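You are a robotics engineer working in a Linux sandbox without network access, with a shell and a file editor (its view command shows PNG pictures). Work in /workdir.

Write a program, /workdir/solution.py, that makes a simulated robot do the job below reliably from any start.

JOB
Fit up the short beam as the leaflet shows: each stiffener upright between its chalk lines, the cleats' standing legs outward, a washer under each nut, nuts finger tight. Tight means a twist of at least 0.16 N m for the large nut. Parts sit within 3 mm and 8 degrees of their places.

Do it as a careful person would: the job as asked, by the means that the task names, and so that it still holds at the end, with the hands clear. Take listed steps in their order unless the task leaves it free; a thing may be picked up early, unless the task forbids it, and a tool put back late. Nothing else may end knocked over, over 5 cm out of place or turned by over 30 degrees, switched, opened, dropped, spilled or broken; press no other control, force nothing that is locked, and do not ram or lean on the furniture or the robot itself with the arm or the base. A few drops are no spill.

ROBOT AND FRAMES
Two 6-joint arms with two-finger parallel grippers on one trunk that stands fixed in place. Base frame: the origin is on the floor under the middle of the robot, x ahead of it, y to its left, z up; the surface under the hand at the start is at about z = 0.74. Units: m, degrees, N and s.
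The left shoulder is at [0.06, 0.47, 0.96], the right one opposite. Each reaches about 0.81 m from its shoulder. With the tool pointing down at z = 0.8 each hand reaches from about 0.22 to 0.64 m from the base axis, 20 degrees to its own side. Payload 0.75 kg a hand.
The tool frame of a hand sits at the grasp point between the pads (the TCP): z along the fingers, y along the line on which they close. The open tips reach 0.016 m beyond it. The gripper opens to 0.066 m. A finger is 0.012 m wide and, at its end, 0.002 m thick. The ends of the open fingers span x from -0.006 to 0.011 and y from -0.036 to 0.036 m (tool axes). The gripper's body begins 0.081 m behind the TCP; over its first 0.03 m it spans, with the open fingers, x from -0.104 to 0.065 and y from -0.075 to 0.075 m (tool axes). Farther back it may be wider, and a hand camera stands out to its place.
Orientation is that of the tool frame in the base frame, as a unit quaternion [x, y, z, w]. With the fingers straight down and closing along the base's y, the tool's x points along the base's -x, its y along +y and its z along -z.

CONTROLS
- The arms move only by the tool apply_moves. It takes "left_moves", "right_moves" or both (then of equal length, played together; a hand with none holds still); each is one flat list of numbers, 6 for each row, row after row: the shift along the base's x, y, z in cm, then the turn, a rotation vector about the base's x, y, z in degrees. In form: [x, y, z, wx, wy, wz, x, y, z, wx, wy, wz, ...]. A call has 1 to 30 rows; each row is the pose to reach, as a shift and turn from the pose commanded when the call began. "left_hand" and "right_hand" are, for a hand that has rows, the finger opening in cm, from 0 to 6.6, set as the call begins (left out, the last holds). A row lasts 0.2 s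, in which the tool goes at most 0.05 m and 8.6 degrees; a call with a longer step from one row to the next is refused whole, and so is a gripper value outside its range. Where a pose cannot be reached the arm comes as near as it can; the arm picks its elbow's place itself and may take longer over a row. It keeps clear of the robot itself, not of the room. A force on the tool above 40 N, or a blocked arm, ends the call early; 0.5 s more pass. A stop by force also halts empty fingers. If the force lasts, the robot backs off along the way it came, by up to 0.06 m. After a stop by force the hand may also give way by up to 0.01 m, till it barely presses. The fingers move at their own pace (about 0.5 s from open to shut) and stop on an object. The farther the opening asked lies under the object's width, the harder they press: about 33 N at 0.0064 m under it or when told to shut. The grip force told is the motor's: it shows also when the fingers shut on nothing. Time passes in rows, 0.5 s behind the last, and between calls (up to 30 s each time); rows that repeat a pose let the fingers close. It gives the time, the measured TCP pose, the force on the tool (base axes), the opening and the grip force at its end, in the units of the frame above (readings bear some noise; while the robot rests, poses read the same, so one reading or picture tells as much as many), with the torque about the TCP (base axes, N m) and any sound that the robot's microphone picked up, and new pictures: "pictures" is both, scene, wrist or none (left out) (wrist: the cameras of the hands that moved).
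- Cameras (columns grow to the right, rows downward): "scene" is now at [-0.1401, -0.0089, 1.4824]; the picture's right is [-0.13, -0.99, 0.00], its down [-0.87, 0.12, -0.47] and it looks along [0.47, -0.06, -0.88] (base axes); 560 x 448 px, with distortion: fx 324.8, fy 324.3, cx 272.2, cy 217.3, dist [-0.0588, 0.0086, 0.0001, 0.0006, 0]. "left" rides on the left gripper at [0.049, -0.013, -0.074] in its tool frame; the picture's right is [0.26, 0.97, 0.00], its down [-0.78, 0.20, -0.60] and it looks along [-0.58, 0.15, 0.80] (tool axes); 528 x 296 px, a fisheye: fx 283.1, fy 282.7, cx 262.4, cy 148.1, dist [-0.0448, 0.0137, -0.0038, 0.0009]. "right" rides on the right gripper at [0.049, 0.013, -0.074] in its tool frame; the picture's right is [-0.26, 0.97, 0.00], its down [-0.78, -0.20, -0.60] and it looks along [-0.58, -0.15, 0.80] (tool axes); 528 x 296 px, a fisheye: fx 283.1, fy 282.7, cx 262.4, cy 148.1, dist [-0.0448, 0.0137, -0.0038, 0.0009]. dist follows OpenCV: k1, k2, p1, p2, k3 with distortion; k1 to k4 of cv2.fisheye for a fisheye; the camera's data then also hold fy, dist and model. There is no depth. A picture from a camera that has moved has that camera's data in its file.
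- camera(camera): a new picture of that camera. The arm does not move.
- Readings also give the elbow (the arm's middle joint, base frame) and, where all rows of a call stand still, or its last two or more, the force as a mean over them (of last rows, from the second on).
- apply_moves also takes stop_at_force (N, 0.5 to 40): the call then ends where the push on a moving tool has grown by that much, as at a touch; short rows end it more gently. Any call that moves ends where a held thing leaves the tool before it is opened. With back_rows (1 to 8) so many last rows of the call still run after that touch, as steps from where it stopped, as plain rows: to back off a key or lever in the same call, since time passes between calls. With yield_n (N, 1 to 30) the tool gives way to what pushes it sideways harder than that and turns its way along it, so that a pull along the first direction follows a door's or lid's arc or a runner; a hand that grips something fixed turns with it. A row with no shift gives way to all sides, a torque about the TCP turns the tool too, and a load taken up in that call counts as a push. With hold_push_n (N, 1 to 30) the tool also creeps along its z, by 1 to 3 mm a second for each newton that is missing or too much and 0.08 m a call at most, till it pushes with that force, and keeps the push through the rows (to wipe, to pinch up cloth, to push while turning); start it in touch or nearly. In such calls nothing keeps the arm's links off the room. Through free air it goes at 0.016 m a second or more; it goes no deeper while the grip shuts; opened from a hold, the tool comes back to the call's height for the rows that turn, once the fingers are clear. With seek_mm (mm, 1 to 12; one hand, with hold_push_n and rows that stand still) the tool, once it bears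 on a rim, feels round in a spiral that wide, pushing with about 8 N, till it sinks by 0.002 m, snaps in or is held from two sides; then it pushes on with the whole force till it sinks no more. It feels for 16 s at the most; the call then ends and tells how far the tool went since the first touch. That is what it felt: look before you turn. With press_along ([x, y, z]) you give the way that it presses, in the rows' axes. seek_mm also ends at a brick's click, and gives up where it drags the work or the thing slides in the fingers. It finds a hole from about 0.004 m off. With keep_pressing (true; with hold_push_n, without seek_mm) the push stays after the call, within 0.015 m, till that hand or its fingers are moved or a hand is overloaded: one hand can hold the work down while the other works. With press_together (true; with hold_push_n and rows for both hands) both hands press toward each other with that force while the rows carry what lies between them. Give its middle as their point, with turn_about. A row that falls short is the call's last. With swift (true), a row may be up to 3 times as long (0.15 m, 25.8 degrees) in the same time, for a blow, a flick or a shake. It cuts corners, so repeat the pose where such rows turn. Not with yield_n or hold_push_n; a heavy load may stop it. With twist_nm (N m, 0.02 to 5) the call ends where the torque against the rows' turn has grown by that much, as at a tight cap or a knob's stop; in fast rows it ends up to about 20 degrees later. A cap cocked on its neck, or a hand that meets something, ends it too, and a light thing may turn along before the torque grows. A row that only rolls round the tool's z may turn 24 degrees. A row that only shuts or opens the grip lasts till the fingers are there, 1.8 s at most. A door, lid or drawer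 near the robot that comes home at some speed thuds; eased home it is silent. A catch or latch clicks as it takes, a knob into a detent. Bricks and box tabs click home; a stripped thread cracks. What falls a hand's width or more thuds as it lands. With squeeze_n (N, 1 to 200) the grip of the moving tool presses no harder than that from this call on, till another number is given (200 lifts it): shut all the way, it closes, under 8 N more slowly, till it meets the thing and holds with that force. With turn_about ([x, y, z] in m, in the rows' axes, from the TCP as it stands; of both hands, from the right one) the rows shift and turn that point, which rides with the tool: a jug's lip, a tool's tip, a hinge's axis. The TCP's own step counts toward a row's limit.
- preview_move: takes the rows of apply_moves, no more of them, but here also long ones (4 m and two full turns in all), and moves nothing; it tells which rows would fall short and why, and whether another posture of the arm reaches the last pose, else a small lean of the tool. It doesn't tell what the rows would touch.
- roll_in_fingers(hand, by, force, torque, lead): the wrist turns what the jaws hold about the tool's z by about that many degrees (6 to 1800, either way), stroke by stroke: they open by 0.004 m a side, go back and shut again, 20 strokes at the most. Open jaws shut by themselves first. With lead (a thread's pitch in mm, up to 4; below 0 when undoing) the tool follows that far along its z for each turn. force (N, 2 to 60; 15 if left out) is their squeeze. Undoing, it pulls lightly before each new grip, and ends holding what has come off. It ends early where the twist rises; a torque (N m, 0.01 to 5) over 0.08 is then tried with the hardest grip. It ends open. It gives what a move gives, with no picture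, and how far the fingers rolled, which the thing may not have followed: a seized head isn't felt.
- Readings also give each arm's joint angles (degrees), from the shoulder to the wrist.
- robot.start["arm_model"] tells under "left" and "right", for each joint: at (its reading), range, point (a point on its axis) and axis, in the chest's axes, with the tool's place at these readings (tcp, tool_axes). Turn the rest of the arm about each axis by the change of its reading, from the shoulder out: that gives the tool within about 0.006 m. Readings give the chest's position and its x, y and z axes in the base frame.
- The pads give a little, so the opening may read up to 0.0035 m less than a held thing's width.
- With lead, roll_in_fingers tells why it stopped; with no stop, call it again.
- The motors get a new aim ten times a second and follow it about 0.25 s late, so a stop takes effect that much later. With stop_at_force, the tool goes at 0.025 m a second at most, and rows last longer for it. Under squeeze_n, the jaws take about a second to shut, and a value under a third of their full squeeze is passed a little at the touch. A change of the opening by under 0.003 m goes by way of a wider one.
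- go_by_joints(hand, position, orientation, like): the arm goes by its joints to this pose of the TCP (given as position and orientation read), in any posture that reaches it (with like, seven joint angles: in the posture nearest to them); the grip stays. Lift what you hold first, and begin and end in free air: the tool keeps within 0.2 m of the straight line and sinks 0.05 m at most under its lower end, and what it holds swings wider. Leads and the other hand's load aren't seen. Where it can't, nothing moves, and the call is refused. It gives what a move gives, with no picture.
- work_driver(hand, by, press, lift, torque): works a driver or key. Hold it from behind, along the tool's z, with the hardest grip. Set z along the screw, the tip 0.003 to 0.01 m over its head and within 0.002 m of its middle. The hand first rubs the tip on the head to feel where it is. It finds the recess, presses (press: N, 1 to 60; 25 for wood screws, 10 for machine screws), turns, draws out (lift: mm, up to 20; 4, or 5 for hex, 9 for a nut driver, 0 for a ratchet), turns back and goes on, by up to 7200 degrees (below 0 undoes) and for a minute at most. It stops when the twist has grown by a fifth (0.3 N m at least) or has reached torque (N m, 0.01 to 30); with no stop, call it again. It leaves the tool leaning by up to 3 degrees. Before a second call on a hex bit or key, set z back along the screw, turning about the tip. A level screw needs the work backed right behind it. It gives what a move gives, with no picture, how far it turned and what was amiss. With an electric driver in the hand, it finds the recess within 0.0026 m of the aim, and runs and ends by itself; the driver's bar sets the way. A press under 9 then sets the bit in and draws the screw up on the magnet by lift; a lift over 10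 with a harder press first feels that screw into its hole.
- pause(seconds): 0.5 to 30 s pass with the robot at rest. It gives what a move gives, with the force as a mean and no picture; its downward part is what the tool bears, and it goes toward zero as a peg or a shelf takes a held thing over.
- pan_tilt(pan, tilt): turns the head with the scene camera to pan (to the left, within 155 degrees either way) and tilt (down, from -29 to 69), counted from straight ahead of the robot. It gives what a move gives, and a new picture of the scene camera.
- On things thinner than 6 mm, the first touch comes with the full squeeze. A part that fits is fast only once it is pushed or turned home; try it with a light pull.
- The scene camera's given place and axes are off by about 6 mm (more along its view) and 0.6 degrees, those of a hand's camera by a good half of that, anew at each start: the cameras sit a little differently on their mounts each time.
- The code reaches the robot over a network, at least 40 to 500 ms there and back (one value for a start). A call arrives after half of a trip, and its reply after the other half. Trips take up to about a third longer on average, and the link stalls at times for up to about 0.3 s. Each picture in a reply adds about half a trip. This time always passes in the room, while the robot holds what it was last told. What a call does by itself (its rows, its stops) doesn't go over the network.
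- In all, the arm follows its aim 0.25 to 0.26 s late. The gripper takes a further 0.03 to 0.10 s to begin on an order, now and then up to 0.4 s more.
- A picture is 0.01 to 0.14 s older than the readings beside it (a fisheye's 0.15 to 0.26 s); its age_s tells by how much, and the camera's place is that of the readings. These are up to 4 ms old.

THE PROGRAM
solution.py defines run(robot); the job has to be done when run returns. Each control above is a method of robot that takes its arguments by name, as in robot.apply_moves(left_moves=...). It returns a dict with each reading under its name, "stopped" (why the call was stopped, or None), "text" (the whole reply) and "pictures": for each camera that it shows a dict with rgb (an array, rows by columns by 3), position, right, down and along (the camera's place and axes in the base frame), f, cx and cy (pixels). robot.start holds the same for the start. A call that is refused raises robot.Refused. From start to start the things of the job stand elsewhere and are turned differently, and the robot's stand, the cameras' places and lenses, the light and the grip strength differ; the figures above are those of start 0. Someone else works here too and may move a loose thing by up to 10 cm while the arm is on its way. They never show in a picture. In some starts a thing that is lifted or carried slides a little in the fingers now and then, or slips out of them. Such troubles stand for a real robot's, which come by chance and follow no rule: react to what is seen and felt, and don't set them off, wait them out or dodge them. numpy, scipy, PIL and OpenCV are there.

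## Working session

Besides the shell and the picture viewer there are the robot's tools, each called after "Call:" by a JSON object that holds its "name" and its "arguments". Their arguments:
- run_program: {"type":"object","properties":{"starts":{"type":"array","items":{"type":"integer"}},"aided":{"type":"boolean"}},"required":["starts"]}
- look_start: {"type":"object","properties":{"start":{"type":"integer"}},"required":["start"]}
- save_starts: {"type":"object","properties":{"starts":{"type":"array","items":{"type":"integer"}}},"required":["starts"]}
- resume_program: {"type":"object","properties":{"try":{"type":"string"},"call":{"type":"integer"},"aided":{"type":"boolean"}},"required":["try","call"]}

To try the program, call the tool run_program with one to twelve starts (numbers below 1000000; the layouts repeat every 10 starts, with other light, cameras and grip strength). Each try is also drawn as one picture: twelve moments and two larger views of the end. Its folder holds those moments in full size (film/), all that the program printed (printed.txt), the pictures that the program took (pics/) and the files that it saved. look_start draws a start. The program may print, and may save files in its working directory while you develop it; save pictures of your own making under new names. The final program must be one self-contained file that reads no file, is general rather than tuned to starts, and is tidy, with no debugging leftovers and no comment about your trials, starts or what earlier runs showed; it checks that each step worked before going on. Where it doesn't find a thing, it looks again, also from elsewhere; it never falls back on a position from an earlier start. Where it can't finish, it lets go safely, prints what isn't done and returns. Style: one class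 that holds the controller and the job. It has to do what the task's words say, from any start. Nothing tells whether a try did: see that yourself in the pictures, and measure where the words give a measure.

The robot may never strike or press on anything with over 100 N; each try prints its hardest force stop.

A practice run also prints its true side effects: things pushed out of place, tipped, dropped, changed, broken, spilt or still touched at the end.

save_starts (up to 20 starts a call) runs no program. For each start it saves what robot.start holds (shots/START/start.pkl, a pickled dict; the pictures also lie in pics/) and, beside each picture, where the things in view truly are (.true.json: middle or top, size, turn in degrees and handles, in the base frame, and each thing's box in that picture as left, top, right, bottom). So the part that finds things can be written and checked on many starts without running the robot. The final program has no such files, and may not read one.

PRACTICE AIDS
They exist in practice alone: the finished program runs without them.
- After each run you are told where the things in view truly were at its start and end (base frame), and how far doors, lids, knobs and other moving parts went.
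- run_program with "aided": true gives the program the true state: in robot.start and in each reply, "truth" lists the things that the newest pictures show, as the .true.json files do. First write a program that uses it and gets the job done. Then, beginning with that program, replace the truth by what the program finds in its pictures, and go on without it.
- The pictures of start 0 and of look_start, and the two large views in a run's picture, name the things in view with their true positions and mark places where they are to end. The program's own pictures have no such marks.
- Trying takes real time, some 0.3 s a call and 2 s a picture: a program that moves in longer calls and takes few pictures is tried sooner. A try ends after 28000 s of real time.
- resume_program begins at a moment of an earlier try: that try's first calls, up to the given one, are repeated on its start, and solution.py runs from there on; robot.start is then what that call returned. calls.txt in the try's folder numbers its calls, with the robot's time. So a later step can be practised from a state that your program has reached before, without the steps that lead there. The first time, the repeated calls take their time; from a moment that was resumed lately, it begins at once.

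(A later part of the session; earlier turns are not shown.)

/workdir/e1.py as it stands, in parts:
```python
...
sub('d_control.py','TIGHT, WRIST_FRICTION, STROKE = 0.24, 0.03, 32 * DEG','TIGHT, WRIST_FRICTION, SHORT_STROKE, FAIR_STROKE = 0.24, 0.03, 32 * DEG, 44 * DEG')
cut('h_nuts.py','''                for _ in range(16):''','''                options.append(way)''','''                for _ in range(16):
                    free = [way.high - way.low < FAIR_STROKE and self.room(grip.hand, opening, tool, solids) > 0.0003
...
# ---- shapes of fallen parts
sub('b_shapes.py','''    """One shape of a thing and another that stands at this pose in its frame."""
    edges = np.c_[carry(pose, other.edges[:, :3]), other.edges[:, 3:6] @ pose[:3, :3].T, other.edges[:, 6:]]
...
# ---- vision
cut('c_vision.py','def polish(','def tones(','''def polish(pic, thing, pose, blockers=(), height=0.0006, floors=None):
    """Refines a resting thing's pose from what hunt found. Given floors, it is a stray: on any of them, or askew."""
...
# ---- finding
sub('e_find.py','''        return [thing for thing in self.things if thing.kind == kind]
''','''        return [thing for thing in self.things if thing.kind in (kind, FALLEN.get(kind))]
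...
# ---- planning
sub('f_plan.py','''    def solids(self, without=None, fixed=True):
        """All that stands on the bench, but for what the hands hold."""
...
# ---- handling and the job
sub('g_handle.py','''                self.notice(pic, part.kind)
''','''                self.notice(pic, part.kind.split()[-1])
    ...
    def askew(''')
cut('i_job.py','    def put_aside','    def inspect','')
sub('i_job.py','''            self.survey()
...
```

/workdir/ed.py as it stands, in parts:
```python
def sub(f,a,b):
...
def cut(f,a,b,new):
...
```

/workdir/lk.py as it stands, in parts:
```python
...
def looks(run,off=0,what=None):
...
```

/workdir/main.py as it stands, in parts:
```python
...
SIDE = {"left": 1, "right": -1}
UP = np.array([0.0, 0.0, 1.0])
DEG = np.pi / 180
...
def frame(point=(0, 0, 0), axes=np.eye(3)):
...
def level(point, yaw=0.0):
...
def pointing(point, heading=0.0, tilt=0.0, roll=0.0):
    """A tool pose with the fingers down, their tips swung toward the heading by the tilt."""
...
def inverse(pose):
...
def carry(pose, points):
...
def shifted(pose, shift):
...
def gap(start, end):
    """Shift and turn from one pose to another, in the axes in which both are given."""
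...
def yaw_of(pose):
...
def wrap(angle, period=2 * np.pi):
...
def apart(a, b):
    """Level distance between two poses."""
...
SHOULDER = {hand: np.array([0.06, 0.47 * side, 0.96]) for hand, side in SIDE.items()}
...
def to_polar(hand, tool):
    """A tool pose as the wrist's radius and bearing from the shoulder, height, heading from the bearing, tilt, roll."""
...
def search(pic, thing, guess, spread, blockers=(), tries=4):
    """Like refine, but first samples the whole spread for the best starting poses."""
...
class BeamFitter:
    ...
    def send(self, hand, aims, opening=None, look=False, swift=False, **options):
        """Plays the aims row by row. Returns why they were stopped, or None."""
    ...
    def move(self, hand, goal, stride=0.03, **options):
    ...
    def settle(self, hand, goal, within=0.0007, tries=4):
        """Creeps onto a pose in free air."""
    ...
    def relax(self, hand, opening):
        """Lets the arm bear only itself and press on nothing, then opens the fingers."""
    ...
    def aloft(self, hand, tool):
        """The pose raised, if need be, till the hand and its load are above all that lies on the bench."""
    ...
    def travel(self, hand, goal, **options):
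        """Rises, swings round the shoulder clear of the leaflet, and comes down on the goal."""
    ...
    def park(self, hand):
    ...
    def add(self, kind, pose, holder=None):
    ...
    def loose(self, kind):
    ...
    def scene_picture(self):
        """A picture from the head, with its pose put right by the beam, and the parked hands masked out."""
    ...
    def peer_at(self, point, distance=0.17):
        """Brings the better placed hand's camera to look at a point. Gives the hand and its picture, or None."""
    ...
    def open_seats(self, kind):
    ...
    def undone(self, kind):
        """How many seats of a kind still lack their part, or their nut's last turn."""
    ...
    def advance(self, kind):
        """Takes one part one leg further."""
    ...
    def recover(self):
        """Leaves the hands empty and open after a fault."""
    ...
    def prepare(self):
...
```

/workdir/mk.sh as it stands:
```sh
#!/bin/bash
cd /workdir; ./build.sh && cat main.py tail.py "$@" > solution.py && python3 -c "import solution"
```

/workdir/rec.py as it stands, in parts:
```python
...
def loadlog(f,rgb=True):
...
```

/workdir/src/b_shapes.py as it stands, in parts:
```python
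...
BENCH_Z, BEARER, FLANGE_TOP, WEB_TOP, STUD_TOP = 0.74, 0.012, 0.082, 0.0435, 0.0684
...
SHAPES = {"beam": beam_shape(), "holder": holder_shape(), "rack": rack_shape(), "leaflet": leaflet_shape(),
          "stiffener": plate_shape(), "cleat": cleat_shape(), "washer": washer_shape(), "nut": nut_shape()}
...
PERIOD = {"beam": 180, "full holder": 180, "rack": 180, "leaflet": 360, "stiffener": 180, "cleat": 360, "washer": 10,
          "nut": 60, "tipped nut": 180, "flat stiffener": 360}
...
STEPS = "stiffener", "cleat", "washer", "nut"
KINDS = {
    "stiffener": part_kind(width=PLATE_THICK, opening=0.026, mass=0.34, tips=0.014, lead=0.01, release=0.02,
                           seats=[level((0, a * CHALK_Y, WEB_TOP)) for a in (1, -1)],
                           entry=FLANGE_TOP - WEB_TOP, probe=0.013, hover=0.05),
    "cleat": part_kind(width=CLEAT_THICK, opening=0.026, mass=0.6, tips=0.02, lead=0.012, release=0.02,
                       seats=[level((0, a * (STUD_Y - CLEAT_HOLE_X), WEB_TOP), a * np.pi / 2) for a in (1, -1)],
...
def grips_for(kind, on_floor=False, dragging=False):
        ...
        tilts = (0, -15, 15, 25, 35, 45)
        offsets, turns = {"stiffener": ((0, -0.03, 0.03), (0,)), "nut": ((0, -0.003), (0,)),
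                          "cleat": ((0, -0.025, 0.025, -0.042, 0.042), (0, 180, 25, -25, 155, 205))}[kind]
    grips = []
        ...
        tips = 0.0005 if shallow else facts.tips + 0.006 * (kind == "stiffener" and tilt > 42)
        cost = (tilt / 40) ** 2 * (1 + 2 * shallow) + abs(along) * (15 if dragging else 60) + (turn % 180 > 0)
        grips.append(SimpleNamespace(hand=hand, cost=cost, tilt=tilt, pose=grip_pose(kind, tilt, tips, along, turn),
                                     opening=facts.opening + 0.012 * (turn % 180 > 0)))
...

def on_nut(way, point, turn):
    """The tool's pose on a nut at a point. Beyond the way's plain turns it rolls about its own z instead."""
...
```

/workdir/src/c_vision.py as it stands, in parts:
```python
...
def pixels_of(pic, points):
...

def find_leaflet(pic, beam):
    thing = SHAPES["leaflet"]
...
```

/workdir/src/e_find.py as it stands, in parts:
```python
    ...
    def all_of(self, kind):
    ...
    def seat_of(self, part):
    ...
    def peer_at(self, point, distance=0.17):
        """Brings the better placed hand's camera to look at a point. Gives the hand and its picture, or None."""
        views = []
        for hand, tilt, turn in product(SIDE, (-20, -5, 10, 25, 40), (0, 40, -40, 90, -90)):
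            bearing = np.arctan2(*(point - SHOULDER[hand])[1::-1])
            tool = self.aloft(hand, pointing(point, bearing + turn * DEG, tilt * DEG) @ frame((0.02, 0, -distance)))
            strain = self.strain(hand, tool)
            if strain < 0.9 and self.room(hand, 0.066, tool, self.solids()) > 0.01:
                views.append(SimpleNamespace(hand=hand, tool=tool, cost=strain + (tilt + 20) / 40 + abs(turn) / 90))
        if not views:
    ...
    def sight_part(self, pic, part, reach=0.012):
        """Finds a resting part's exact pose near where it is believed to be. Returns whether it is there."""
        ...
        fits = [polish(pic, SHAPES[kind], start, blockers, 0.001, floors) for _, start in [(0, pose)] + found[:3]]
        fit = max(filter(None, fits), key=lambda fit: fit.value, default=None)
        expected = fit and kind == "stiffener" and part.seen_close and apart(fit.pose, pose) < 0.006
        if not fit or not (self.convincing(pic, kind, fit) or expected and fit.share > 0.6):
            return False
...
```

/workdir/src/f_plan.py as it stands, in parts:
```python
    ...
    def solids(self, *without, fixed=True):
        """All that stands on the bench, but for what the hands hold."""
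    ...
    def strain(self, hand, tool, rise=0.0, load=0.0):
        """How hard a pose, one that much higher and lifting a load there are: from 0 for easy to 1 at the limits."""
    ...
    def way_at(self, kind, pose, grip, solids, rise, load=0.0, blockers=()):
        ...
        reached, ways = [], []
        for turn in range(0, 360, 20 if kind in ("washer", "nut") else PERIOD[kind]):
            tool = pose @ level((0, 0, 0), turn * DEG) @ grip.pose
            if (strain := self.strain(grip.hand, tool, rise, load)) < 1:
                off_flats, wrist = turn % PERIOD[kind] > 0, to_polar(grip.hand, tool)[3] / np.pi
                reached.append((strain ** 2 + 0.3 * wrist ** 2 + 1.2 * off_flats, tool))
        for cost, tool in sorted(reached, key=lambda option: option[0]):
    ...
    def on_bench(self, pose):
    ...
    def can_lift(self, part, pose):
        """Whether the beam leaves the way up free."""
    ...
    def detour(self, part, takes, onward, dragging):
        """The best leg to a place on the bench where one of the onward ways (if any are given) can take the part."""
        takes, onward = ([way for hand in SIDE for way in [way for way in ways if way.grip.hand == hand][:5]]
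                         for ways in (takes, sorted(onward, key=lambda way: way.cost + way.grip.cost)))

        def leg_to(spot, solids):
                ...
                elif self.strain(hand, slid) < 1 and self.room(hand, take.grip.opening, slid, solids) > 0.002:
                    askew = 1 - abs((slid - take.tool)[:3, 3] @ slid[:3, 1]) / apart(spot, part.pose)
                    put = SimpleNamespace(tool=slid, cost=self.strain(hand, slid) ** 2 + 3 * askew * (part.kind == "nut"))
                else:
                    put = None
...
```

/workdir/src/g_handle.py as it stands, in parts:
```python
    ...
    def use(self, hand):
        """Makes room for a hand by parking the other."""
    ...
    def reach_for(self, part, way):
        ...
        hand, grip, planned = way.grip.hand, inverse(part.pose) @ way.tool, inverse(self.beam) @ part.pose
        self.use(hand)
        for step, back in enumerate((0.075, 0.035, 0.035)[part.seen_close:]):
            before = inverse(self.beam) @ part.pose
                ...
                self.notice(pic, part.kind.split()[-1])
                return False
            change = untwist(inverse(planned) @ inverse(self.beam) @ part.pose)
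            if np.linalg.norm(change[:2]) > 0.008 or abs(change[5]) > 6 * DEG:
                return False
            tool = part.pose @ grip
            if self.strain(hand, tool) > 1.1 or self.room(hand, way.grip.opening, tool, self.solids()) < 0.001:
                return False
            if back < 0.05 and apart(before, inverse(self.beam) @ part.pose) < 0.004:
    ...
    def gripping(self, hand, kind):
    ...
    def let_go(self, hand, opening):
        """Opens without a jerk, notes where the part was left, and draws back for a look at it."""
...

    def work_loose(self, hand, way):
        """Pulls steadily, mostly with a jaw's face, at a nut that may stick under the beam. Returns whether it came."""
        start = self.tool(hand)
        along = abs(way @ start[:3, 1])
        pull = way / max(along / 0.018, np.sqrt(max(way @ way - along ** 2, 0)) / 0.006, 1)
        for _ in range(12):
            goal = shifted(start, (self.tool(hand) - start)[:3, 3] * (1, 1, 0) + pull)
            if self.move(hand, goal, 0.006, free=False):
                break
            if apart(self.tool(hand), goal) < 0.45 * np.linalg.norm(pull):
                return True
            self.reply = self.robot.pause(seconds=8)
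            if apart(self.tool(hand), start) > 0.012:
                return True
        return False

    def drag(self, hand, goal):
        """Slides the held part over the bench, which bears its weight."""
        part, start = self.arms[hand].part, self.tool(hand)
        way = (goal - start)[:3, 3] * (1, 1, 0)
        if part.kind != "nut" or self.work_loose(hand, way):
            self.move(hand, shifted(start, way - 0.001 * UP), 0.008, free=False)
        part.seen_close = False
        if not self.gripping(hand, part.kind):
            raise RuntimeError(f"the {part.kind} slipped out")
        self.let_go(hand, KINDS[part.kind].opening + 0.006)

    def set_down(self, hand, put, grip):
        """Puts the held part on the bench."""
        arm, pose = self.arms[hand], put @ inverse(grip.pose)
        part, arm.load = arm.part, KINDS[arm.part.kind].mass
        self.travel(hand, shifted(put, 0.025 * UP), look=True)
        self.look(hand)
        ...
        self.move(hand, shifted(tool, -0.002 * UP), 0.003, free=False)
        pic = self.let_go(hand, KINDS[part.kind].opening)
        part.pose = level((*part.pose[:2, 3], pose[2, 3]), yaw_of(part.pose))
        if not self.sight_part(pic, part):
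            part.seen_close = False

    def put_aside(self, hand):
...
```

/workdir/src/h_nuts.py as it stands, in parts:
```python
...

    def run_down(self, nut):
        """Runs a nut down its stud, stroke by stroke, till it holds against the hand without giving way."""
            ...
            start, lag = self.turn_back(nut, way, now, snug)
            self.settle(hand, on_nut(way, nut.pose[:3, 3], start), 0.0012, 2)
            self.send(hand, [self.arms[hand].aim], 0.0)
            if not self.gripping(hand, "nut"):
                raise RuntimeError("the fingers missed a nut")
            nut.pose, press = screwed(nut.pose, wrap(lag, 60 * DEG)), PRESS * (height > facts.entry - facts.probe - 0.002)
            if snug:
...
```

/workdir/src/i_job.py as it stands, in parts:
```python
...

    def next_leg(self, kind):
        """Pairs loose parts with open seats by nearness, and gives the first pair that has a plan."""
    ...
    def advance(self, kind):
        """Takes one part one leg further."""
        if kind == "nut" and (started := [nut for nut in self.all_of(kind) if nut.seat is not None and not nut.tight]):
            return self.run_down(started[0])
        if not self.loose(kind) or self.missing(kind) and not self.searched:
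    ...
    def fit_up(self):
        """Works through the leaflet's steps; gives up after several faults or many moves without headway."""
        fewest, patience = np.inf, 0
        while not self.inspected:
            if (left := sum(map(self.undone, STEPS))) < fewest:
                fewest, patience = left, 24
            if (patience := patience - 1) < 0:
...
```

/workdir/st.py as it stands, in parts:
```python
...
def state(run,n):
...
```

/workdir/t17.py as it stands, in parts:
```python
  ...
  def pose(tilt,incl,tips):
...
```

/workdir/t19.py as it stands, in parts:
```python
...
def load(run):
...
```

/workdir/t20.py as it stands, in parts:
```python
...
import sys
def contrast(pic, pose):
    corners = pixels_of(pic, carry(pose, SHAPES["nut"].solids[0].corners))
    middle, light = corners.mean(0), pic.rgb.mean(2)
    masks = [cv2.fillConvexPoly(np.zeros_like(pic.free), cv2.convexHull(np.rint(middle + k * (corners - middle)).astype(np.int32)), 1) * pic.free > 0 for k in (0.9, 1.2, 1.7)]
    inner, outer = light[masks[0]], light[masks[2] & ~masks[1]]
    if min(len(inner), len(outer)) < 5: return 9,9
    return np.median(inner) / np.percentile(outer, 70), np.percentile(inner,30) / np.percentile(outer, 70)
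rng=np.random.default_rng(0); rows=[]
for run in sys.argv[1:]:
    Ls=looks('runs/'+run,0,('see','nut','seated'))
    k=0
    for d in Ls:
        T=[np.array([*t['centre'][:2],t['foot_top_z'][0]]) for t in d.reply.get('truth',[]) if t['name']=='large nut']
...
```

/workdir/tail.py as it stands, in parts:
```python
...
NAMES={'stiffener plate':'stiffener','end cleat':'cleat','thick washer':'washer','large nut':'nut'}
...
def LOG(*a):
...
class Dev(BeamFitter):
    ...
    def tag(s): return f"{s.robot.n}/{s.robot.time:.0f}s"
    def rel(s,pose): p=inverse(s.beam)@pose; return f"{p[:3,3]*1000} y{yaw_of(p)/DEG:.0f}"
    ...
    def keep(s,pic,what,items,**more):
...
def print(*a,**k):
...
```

View /workdir/v/a.png

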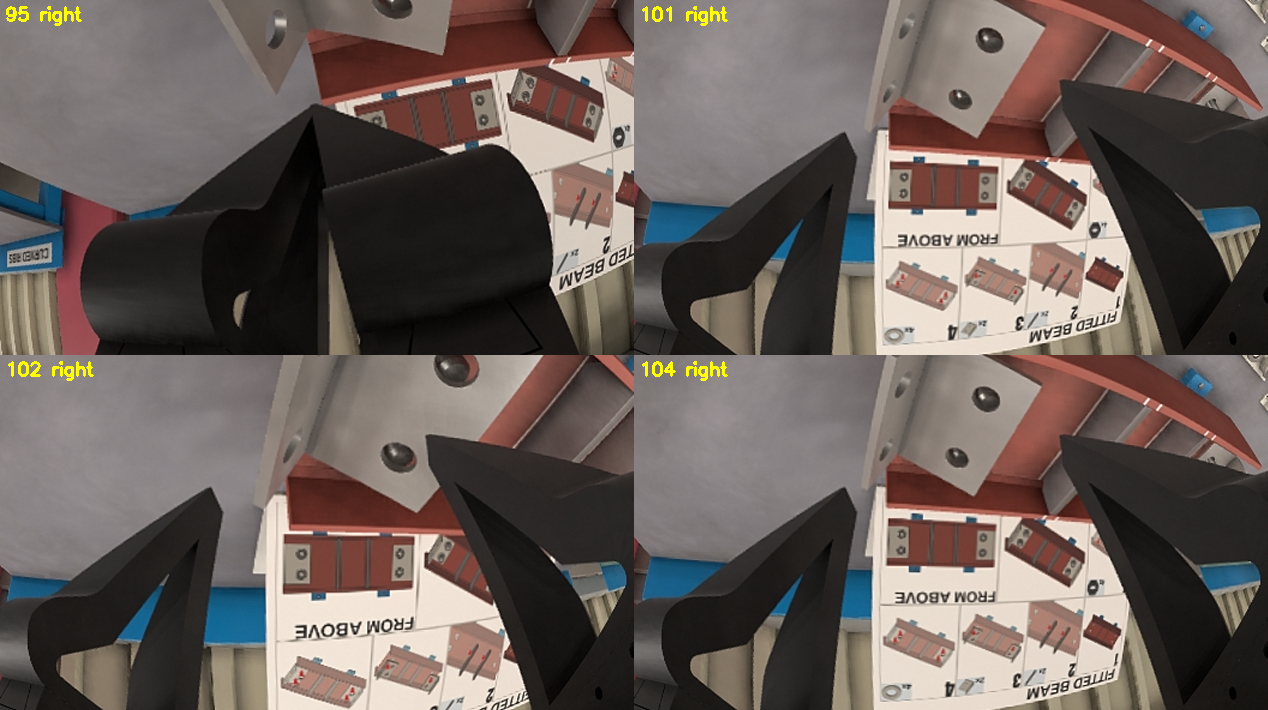

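```bash
cd /workdir; cp -r src src_bak2; cat > e2.py <<'E'
from ed import *
# nut contrast
sub('c_vision.py','''def find_leaflet(pic, beam):''','''def contrast(pic, pose):
    """The brightness of a nut against what lies round it."""
    corners = pixels_of(pic, carry(pose, SHAPES["nut"].solids[0].corners))
    middle, light, masks = corners.mean(0), pic.rgb.mean(2), []
    for scale in (0.9, 1.2, 1.7):
        outline = cv2.convexHull(np.rint(middle + scale * (corners - middle)).astype(np.int32))
        masks.append(cv2.fillConvexPoly(np.zeros_like(pic.free), outline, 1) * pic.free > 0)
    inner, outer = light[masks[0]], light[masks[2] & ~masks[1]]
    return np.median(inner) / max(np.percentile(outer, 70), 1) if min(len(inner), len(outer)) > 4 else np.inf


def find_leaflet(pic, beam):''')
sub('e_find.py','''            return False
        return fit.size > 4 and''','''            return False
        if kind == "nut" and pic.fisheye and self.on_bench(fit.pose):
            return fit.size > 8 and fit.share > 0.7 and contrast(pic, fit.pose) < 0.68
        return fit.size > 4 and''')
cut('e_find.py','        views = []\n        for hand, tilt, turn','            strain = self.strain(hand, tool)','''        views = []
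        for hand, tilt, turn in product(SIDE, (-20, -5, 10, 25, 40), (0, 40, -40, 90, -90)):
            bearing = np.arctan2(*(point - SHOULDER[hand])[1::-1])
            tool = pointing(point, bearing + turn * DEG, tilt * DEG) @ frame((0.3 * distance, 0, -distance))
            for _ in range(3):
                tool = tool @ frame(np.array([0.4, 0, -1]) * (self.aloft(hand, tool) - tool)[2, 3])
''')
# wedged nuts
sub('b_shapes.py','"nut": ((0, -0.003), (0,)),','"nut": ((0, -0.003, -0.005), (0,)),')
sub('b_shapes.py','''        cost = (tilt / 40) ** 2 * (1 + 2 * shallow) + abs(along) * (15 if dragging else 60) + (turn % 180 > 0)
''','''        off_centre = (along / 0.0055) ** 2 if kind == "nut" else abs(along) * (15 if dragging else 60)
        cost = (tilt / 40) ** 2 * (1 + 2 * shallow) + off_centre + (turn % 180 > 0)
''')
sub('f_plan.py','''        for turn in range(0, 360, 20 if kind in ("washer", "nut") else PERIOD[kind]):''','''        for turn in range(0, 360, {"washer": 20, "nut": 10}.get(kind, PERIOD[kind])):''')
sub('f_plan.py','''off_flats, wrist = turn % PERIOD[kind] > 0, to_polar(grip.hand, tool)[3] / np.pi
                reached.append((strain ** 2 + 0.3 * wrist ** 2 + 1.2 * off_flats, tool))''','''off_flats, wrist = abs(wrap(turn, PERIOD[kind])), to_polar(grip.hand, tool)[3] / np.pi
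                reached.append((strain ** 2 + 0.3 * wrist ** 2 + 0.06 * off_flats, tool))''')
sub('f_plan.py','''                    askew = 1 - abs((slid - take.tool)[:3, 3] @ slid[:3, 1]) / apart(spot, part.pose)
                    put = SimpleNamespace(tool=slid, cost=self.strain(hand, slid) ** 2 + 3 * askew * (part.kind == "nut"))
''','''                    way = (slid - take.tool)[:3, 3] / apart(spot, part.pose)
                    slant, across = abs(np.prod(way @ self.beam[:3, :2])), 1 - abs(way @ slid[:3, 1])
                    put = SimpleNamespace(tool=slid, cost=self.strain(hand, slid) ** 2 + wedged * (16 * slant + 2 * across))
''')
sub('f_plan.py','''        """The best leg to a place on the bench where one of the onward ways (if any are given) can take the part."""
''','''        """The best leg to a place on the bench where one of the onward ways (if any are given) can take the part.
        A nut that may be wedged under the beam is best pulled square to it, and by a jaw's face."""
        wedged = part.kind == "nut" and not self.can_lift(part, part.pose)
''')
cut('g_handle.py','    def work_loose(','    def set_down(','''    def work_loose(self, hand, way):
        """Pulls steadily at a nut that may stick under the beam, no harder than the grip bears. Tells if it came."""
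        start = self.tool(hand)
        along = abs(way @ start[:3, 1])
        for limit in [0.006] + [0.0105] * 12:
            pull = way / max(along / 0.018, np.sqrt(max(way @ way - along ** 2, 0)) / limit, 1)
            goal = shifted(start, (self.tool(hand) - start)[:3, 3] * (1, 1, 0) + pull)
            if self.move(hand, goal, 0.006, free=False):
                break
            came = apart(self.tool(hand), goal) < 0.45 * np.linalg.norm(pull)
            if not came:
                self.reply = self.robot.pause(seconds=6)
            if came or apart(self.tool(hand), start) > 0.014 or not self.gripping(hand, "nut"):
                return self.gripping(hand, "nut")
        return False

    def drag(self, hand, goal):
        """Slides the held part over the bench, which bears its weight, and sees how far it has come."""
        arm, start = self.arms[hand], self.tool(hand)
        part, way = arm.part, (goal - start)[:3, 3] * (1, 1, 0)
        if part.kind != "nut" or self.work_loose(hand, way):
            self.move(hand, shifted(start, way - 0.001 * UP), 0.008, free=False)
        self.leave(hand, KINDS[part.kind].opening + 0.006)

    def leave(self, hand, opening):
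        """Lets go of a part on the bench, and finds where it lies."""
        part = self.arms[hand].part
        pic = self.let_go(hand, opening)
        part.pose, part.seen_close = level((*part.pose[:2, 3], self.beam[2, 3] - BEARER), yaw_of(part.pose)), False
        self.sight_part(pic, part, 0.025)

''')
sub('g_handle.py','''        pic = self.let_go(hand, KINDS[part.kind].opening)
        part.pose = level((*part.pose[:2, 3], pose[2, 3]), yaw_of(part.pose))
        if not self.sight_part(pic, part):
            part.seen_close = False
''','''        self.leave(hand, KINDS[arm.part.kind].opening)
''')
sub('g_handle.py','''        part, arm.load = arm.part, KINDS[arm.part.kind].mass
        self.travel(hand, shifted(put, 0.025''','''        arm.load = KINDS[arm.part.kind].mass
        self.travel(hand, shifted(put, 0.025''')
sub('g_handle.py','''        self.use(hand)
        for step, back in enumerate''','''        liftable = self.can_lift(part, part.pose)
        self.use(hand)
        for step, back in enumerate''')
sub('g_handle.py','''            if np.linalg.norm(change[:2]) > 0.008 or abs(change[5]) > 6 * DEG:
                return False
''','''            if np.linalg.norm(change[:2]) > 0.008 or abs(change[5]) > 6 * DEG:
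                return False
            if liftable and not self.can_lift(part, part.pose):
                return False
''')
# nuts on studs
sub('h_nuts.py','''            fit = max(filter(None, fits), key=lambda fit: fit.value, default=None)
            if fit and fit.share > 0.6:
''','''            fit = max(filter(None, fits), key=lambda fit: fit.value, default=None)
            if fit and fit.share > 0.6 and apart(fit.pose, seat) < 0.0015 and fit.pose[2, 3] > seat[2, 3] - 0.0015:
''')
sub('h_nuts.py','''    def run_down(self, nut):''','''    def close_on(self, nut, way, turn):
        """Grips a nut on its stud. A finger that has ridden onto it is lifted off and brought down anew."""
        hand, goal = way.grip.hand, on_nut(way, nut.pose[:3, 3], turn)
        for _ in range(3):
            self.settle(hand, goal, 0.0012, 2)
            if np.linalg.norm(gap(self.tool(hand), goal)[:3]) < 0.0035:
                self.send(hand, [self.arms[hand].aim], 0.0)
                if self.gripping(hand, "nut"):
                    return
                self.relax(hand, way.opening)
            self.move(hand, shifted(goal, 0.014 * UP), 0.008)
            self.settle(hand, shifted(goal, 0.012 * UP))
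            self.move(hand, goal, 0.004)
        raise RuntimeError("the fingers missed a nut")

    def run_down(self, nut):''')
sub('h_nuts.py','''            self.settle(hand, on_nut(way, nut.pose[:3, 3], start), 0.0012, 2)
            self.send(hand, [self.arms[hand].aim], 0.0)
            if not self.gripping(hand, "nut"):
                raise RuntimeError("the fingers missed a nut")
''','''            self.close_on(nut, way, start)
''')
sub('i_job.py','''    def next_leg(self, kind):''','''    def work_left(self):
        """What is still to do, in parts; a nut on its stud counts by its height."""
        heights = [nut.pose[2, 3] - self.seat_of(nut)[2, 3] for nut in self.started_nuts()]
        return sum(map(self.undone, STEPS)) - sum(0.9 - height / 0.02 for height in heights)

    def started_nuts(self):
        return [nut for nut in self.all_of("nut") if nut.seat is not None and not nut.tight]

    def next_leg(self, kind):''')
sub('i_job.py','''        if kind == "nut" and (started := [nut for nut in self.all_of(kind) if nut.seat is not None and not nut.tight]):
            return self.run_down(started[0])''','''        if kind == "nut" and self.started_nuts():
            return self.run_down(self.started_nuts()[0])''')
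sub('i_job.py','''            if (left := sum(map(self.undone, STEPS))) < fewest:
                fewest, patience = left, 24''','''            if self.work_left() < least - 0.03:
                least, patience = self.work_left(), 24''')
sub('i_job.py','fewest, patience = np.inf, 0','least, patience = np.inf, 0')
E
python3 e2.py && ./build.sh; python3 - <<'E'
from rec import loadlog
L=loadlog('runs/020_start48/log.pkl',False)
print([t for t in L[101][2]['truth'] if 'cleat' in t['name']])
E
grep -h "nut True" runs/020_start4[0369]/dev.txt runs/019*/dev.txt | sed 's/.*nut True z\([-0-9.]*\) .*/\1/' | sort -n | head -5 | tr '\n' ' '
```

```text
[{'name': 'end cleat', 'centre': [0.594, 0.162, 0.82], 'size': [0.075, 0.11, 0.05], 'yaw': 90.0, 'tilt': 0, 'foot_top_z': [0.795, 0.846]}, {'name': 'end cleat', 'centre': [0.588, -0.177, 0.836], 'size': [0.075, 0.11, 0.05], 'yaw': -91.0, 'tilt': 31, 'foot_top_z': [0.795, 0.877]}]
-0.4 -0.4 -0.3 -0.3 -0.3 
```

```bash
cd /workdir; cat > x2.py <<'E'

class Dropped(Exception): pass
class Inj(Dev):
    dropkinds=(); carrying=False
    def travel(s,hand,goal,**k):
        s.carrying=bool(s.arms[hand].part)
        try: return super().travel(hand,goal,**k)
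        finally: s.carrying=False
    def follow(s,hand,poses,*a,**k):
        arm=s.arms[hand]
        if s.carrying and arm.part and arm.part.kind in s.dropkinds and k.get('free',True) and len(poses)>3:
            s.carrying=False; n=int(s.rng.integers(2,len(poses)+1)); kind=arm.part.kind
            super().follow(hand,poses[:n]); soft=KINDS[kind].mass and s.rng.random()<0.5
            LOG(s.tag(),'DROP',kind,n,len(poses),'soft' if soft else 'open',s.rel(s.tool(hand)@arm.hold))
            rest=poses[n:n+3] or poses[-1:]
            if soft:
                super().follow(hand,rest+rest[-1:]*6,free=False,squeeze_n=1.0); s.send(hand,[arm.aim],squeeze_n=200)
            if s.gripping(hand,kind):
                super().follow(hand,rest,opening=KINDS[kind].width+0.012,free=False); s.send(hand,[arm.aim]*3,0.0)
            s.inject(kind)
        return super().follow(hand,poses,*a,**k)
    def inject(s,kind): raise Dropped()
def startno():
    import re
    return int(re.search(r'start(\d+)',os.getcwd()).group(1))
def run(robot):
    s=Inj(robot); k=startno(); s.rng=np.random.default_rng(k); v=k%100//4
    s.dropkinds=[('stiffener','cleat'),('cleat',),('washer','nut')][v]
    s.prepare()
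    for kind in STEPS[:4 if v==2 else 2]:
        for _ in range(14):
            if not s.undone(kind) or not s.loose(kind): break
            s.searched=True
            try: s.recover(); s.advance(kind)
            except Dropped:
                s.recover(); point=s.dropped; s.state()
                for d in (0.17,0.13):
                    pic=s.peer_at(point,d)
                    if pic: s.keep(pic,'drop',[],kind=kind,point=point)
                for h in SIDE: s.park(h)
                s.keep(s.scene_picture(),'dropscene',[],kind=kind,point=point)
                LOG('LANDED',kind,[(np.rint(carry(inverse(s.beam),t['centre'])*1000),t['yaw'],t['tilt'],t['foot_top_z']) for t in sorted([t for t in s.robot.truth if NAMES.get(t['name'])==kind],key=lambda t:np.linalg.norm(t['centre'][:2]-point[:2]))[:2]])
                p=s.add(kind,level((0,0,-1))); p.seat=s.open_seats(kind)[0]; p.tight=True; s.dropped=None
            except s.faults as f: LOG('fault',f)
E
./mk.sh x2.py; python3 - <<'E'
from lk import *
for run in ['020_start40','020_start43','020_start46','020_start49','019_start44']:
    f=open('runs/'+run+'/looks.pkl','rb'); out=[]
    while True:
        try: d=SimpleNamespace(**pickle.load(f))
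        except EOFError: break
        if d.what=='nut':
            out+=[apart(t.pose,d.beam@KINDS['nut'].seats[t.seat])*1000 for t in d.things if t.kind=='nut' and t.seat is not None and not t.tight]
    print(run,np.percentile(out,[50,90,99,100]).round(2).tolist())
E
```

```text
020_start40 [0.26, 0.67, 0.93, 0.95]
020_start43 [0.2, 0.41, 0.56, 0.56]
020_start46 [0.09, 0.21, 0.28, 0.3]
020_start49 [0.25, 0.39, 0.56, 0.59]
019_start44 [0.22, 0.4, 0.47, 0.5]
```

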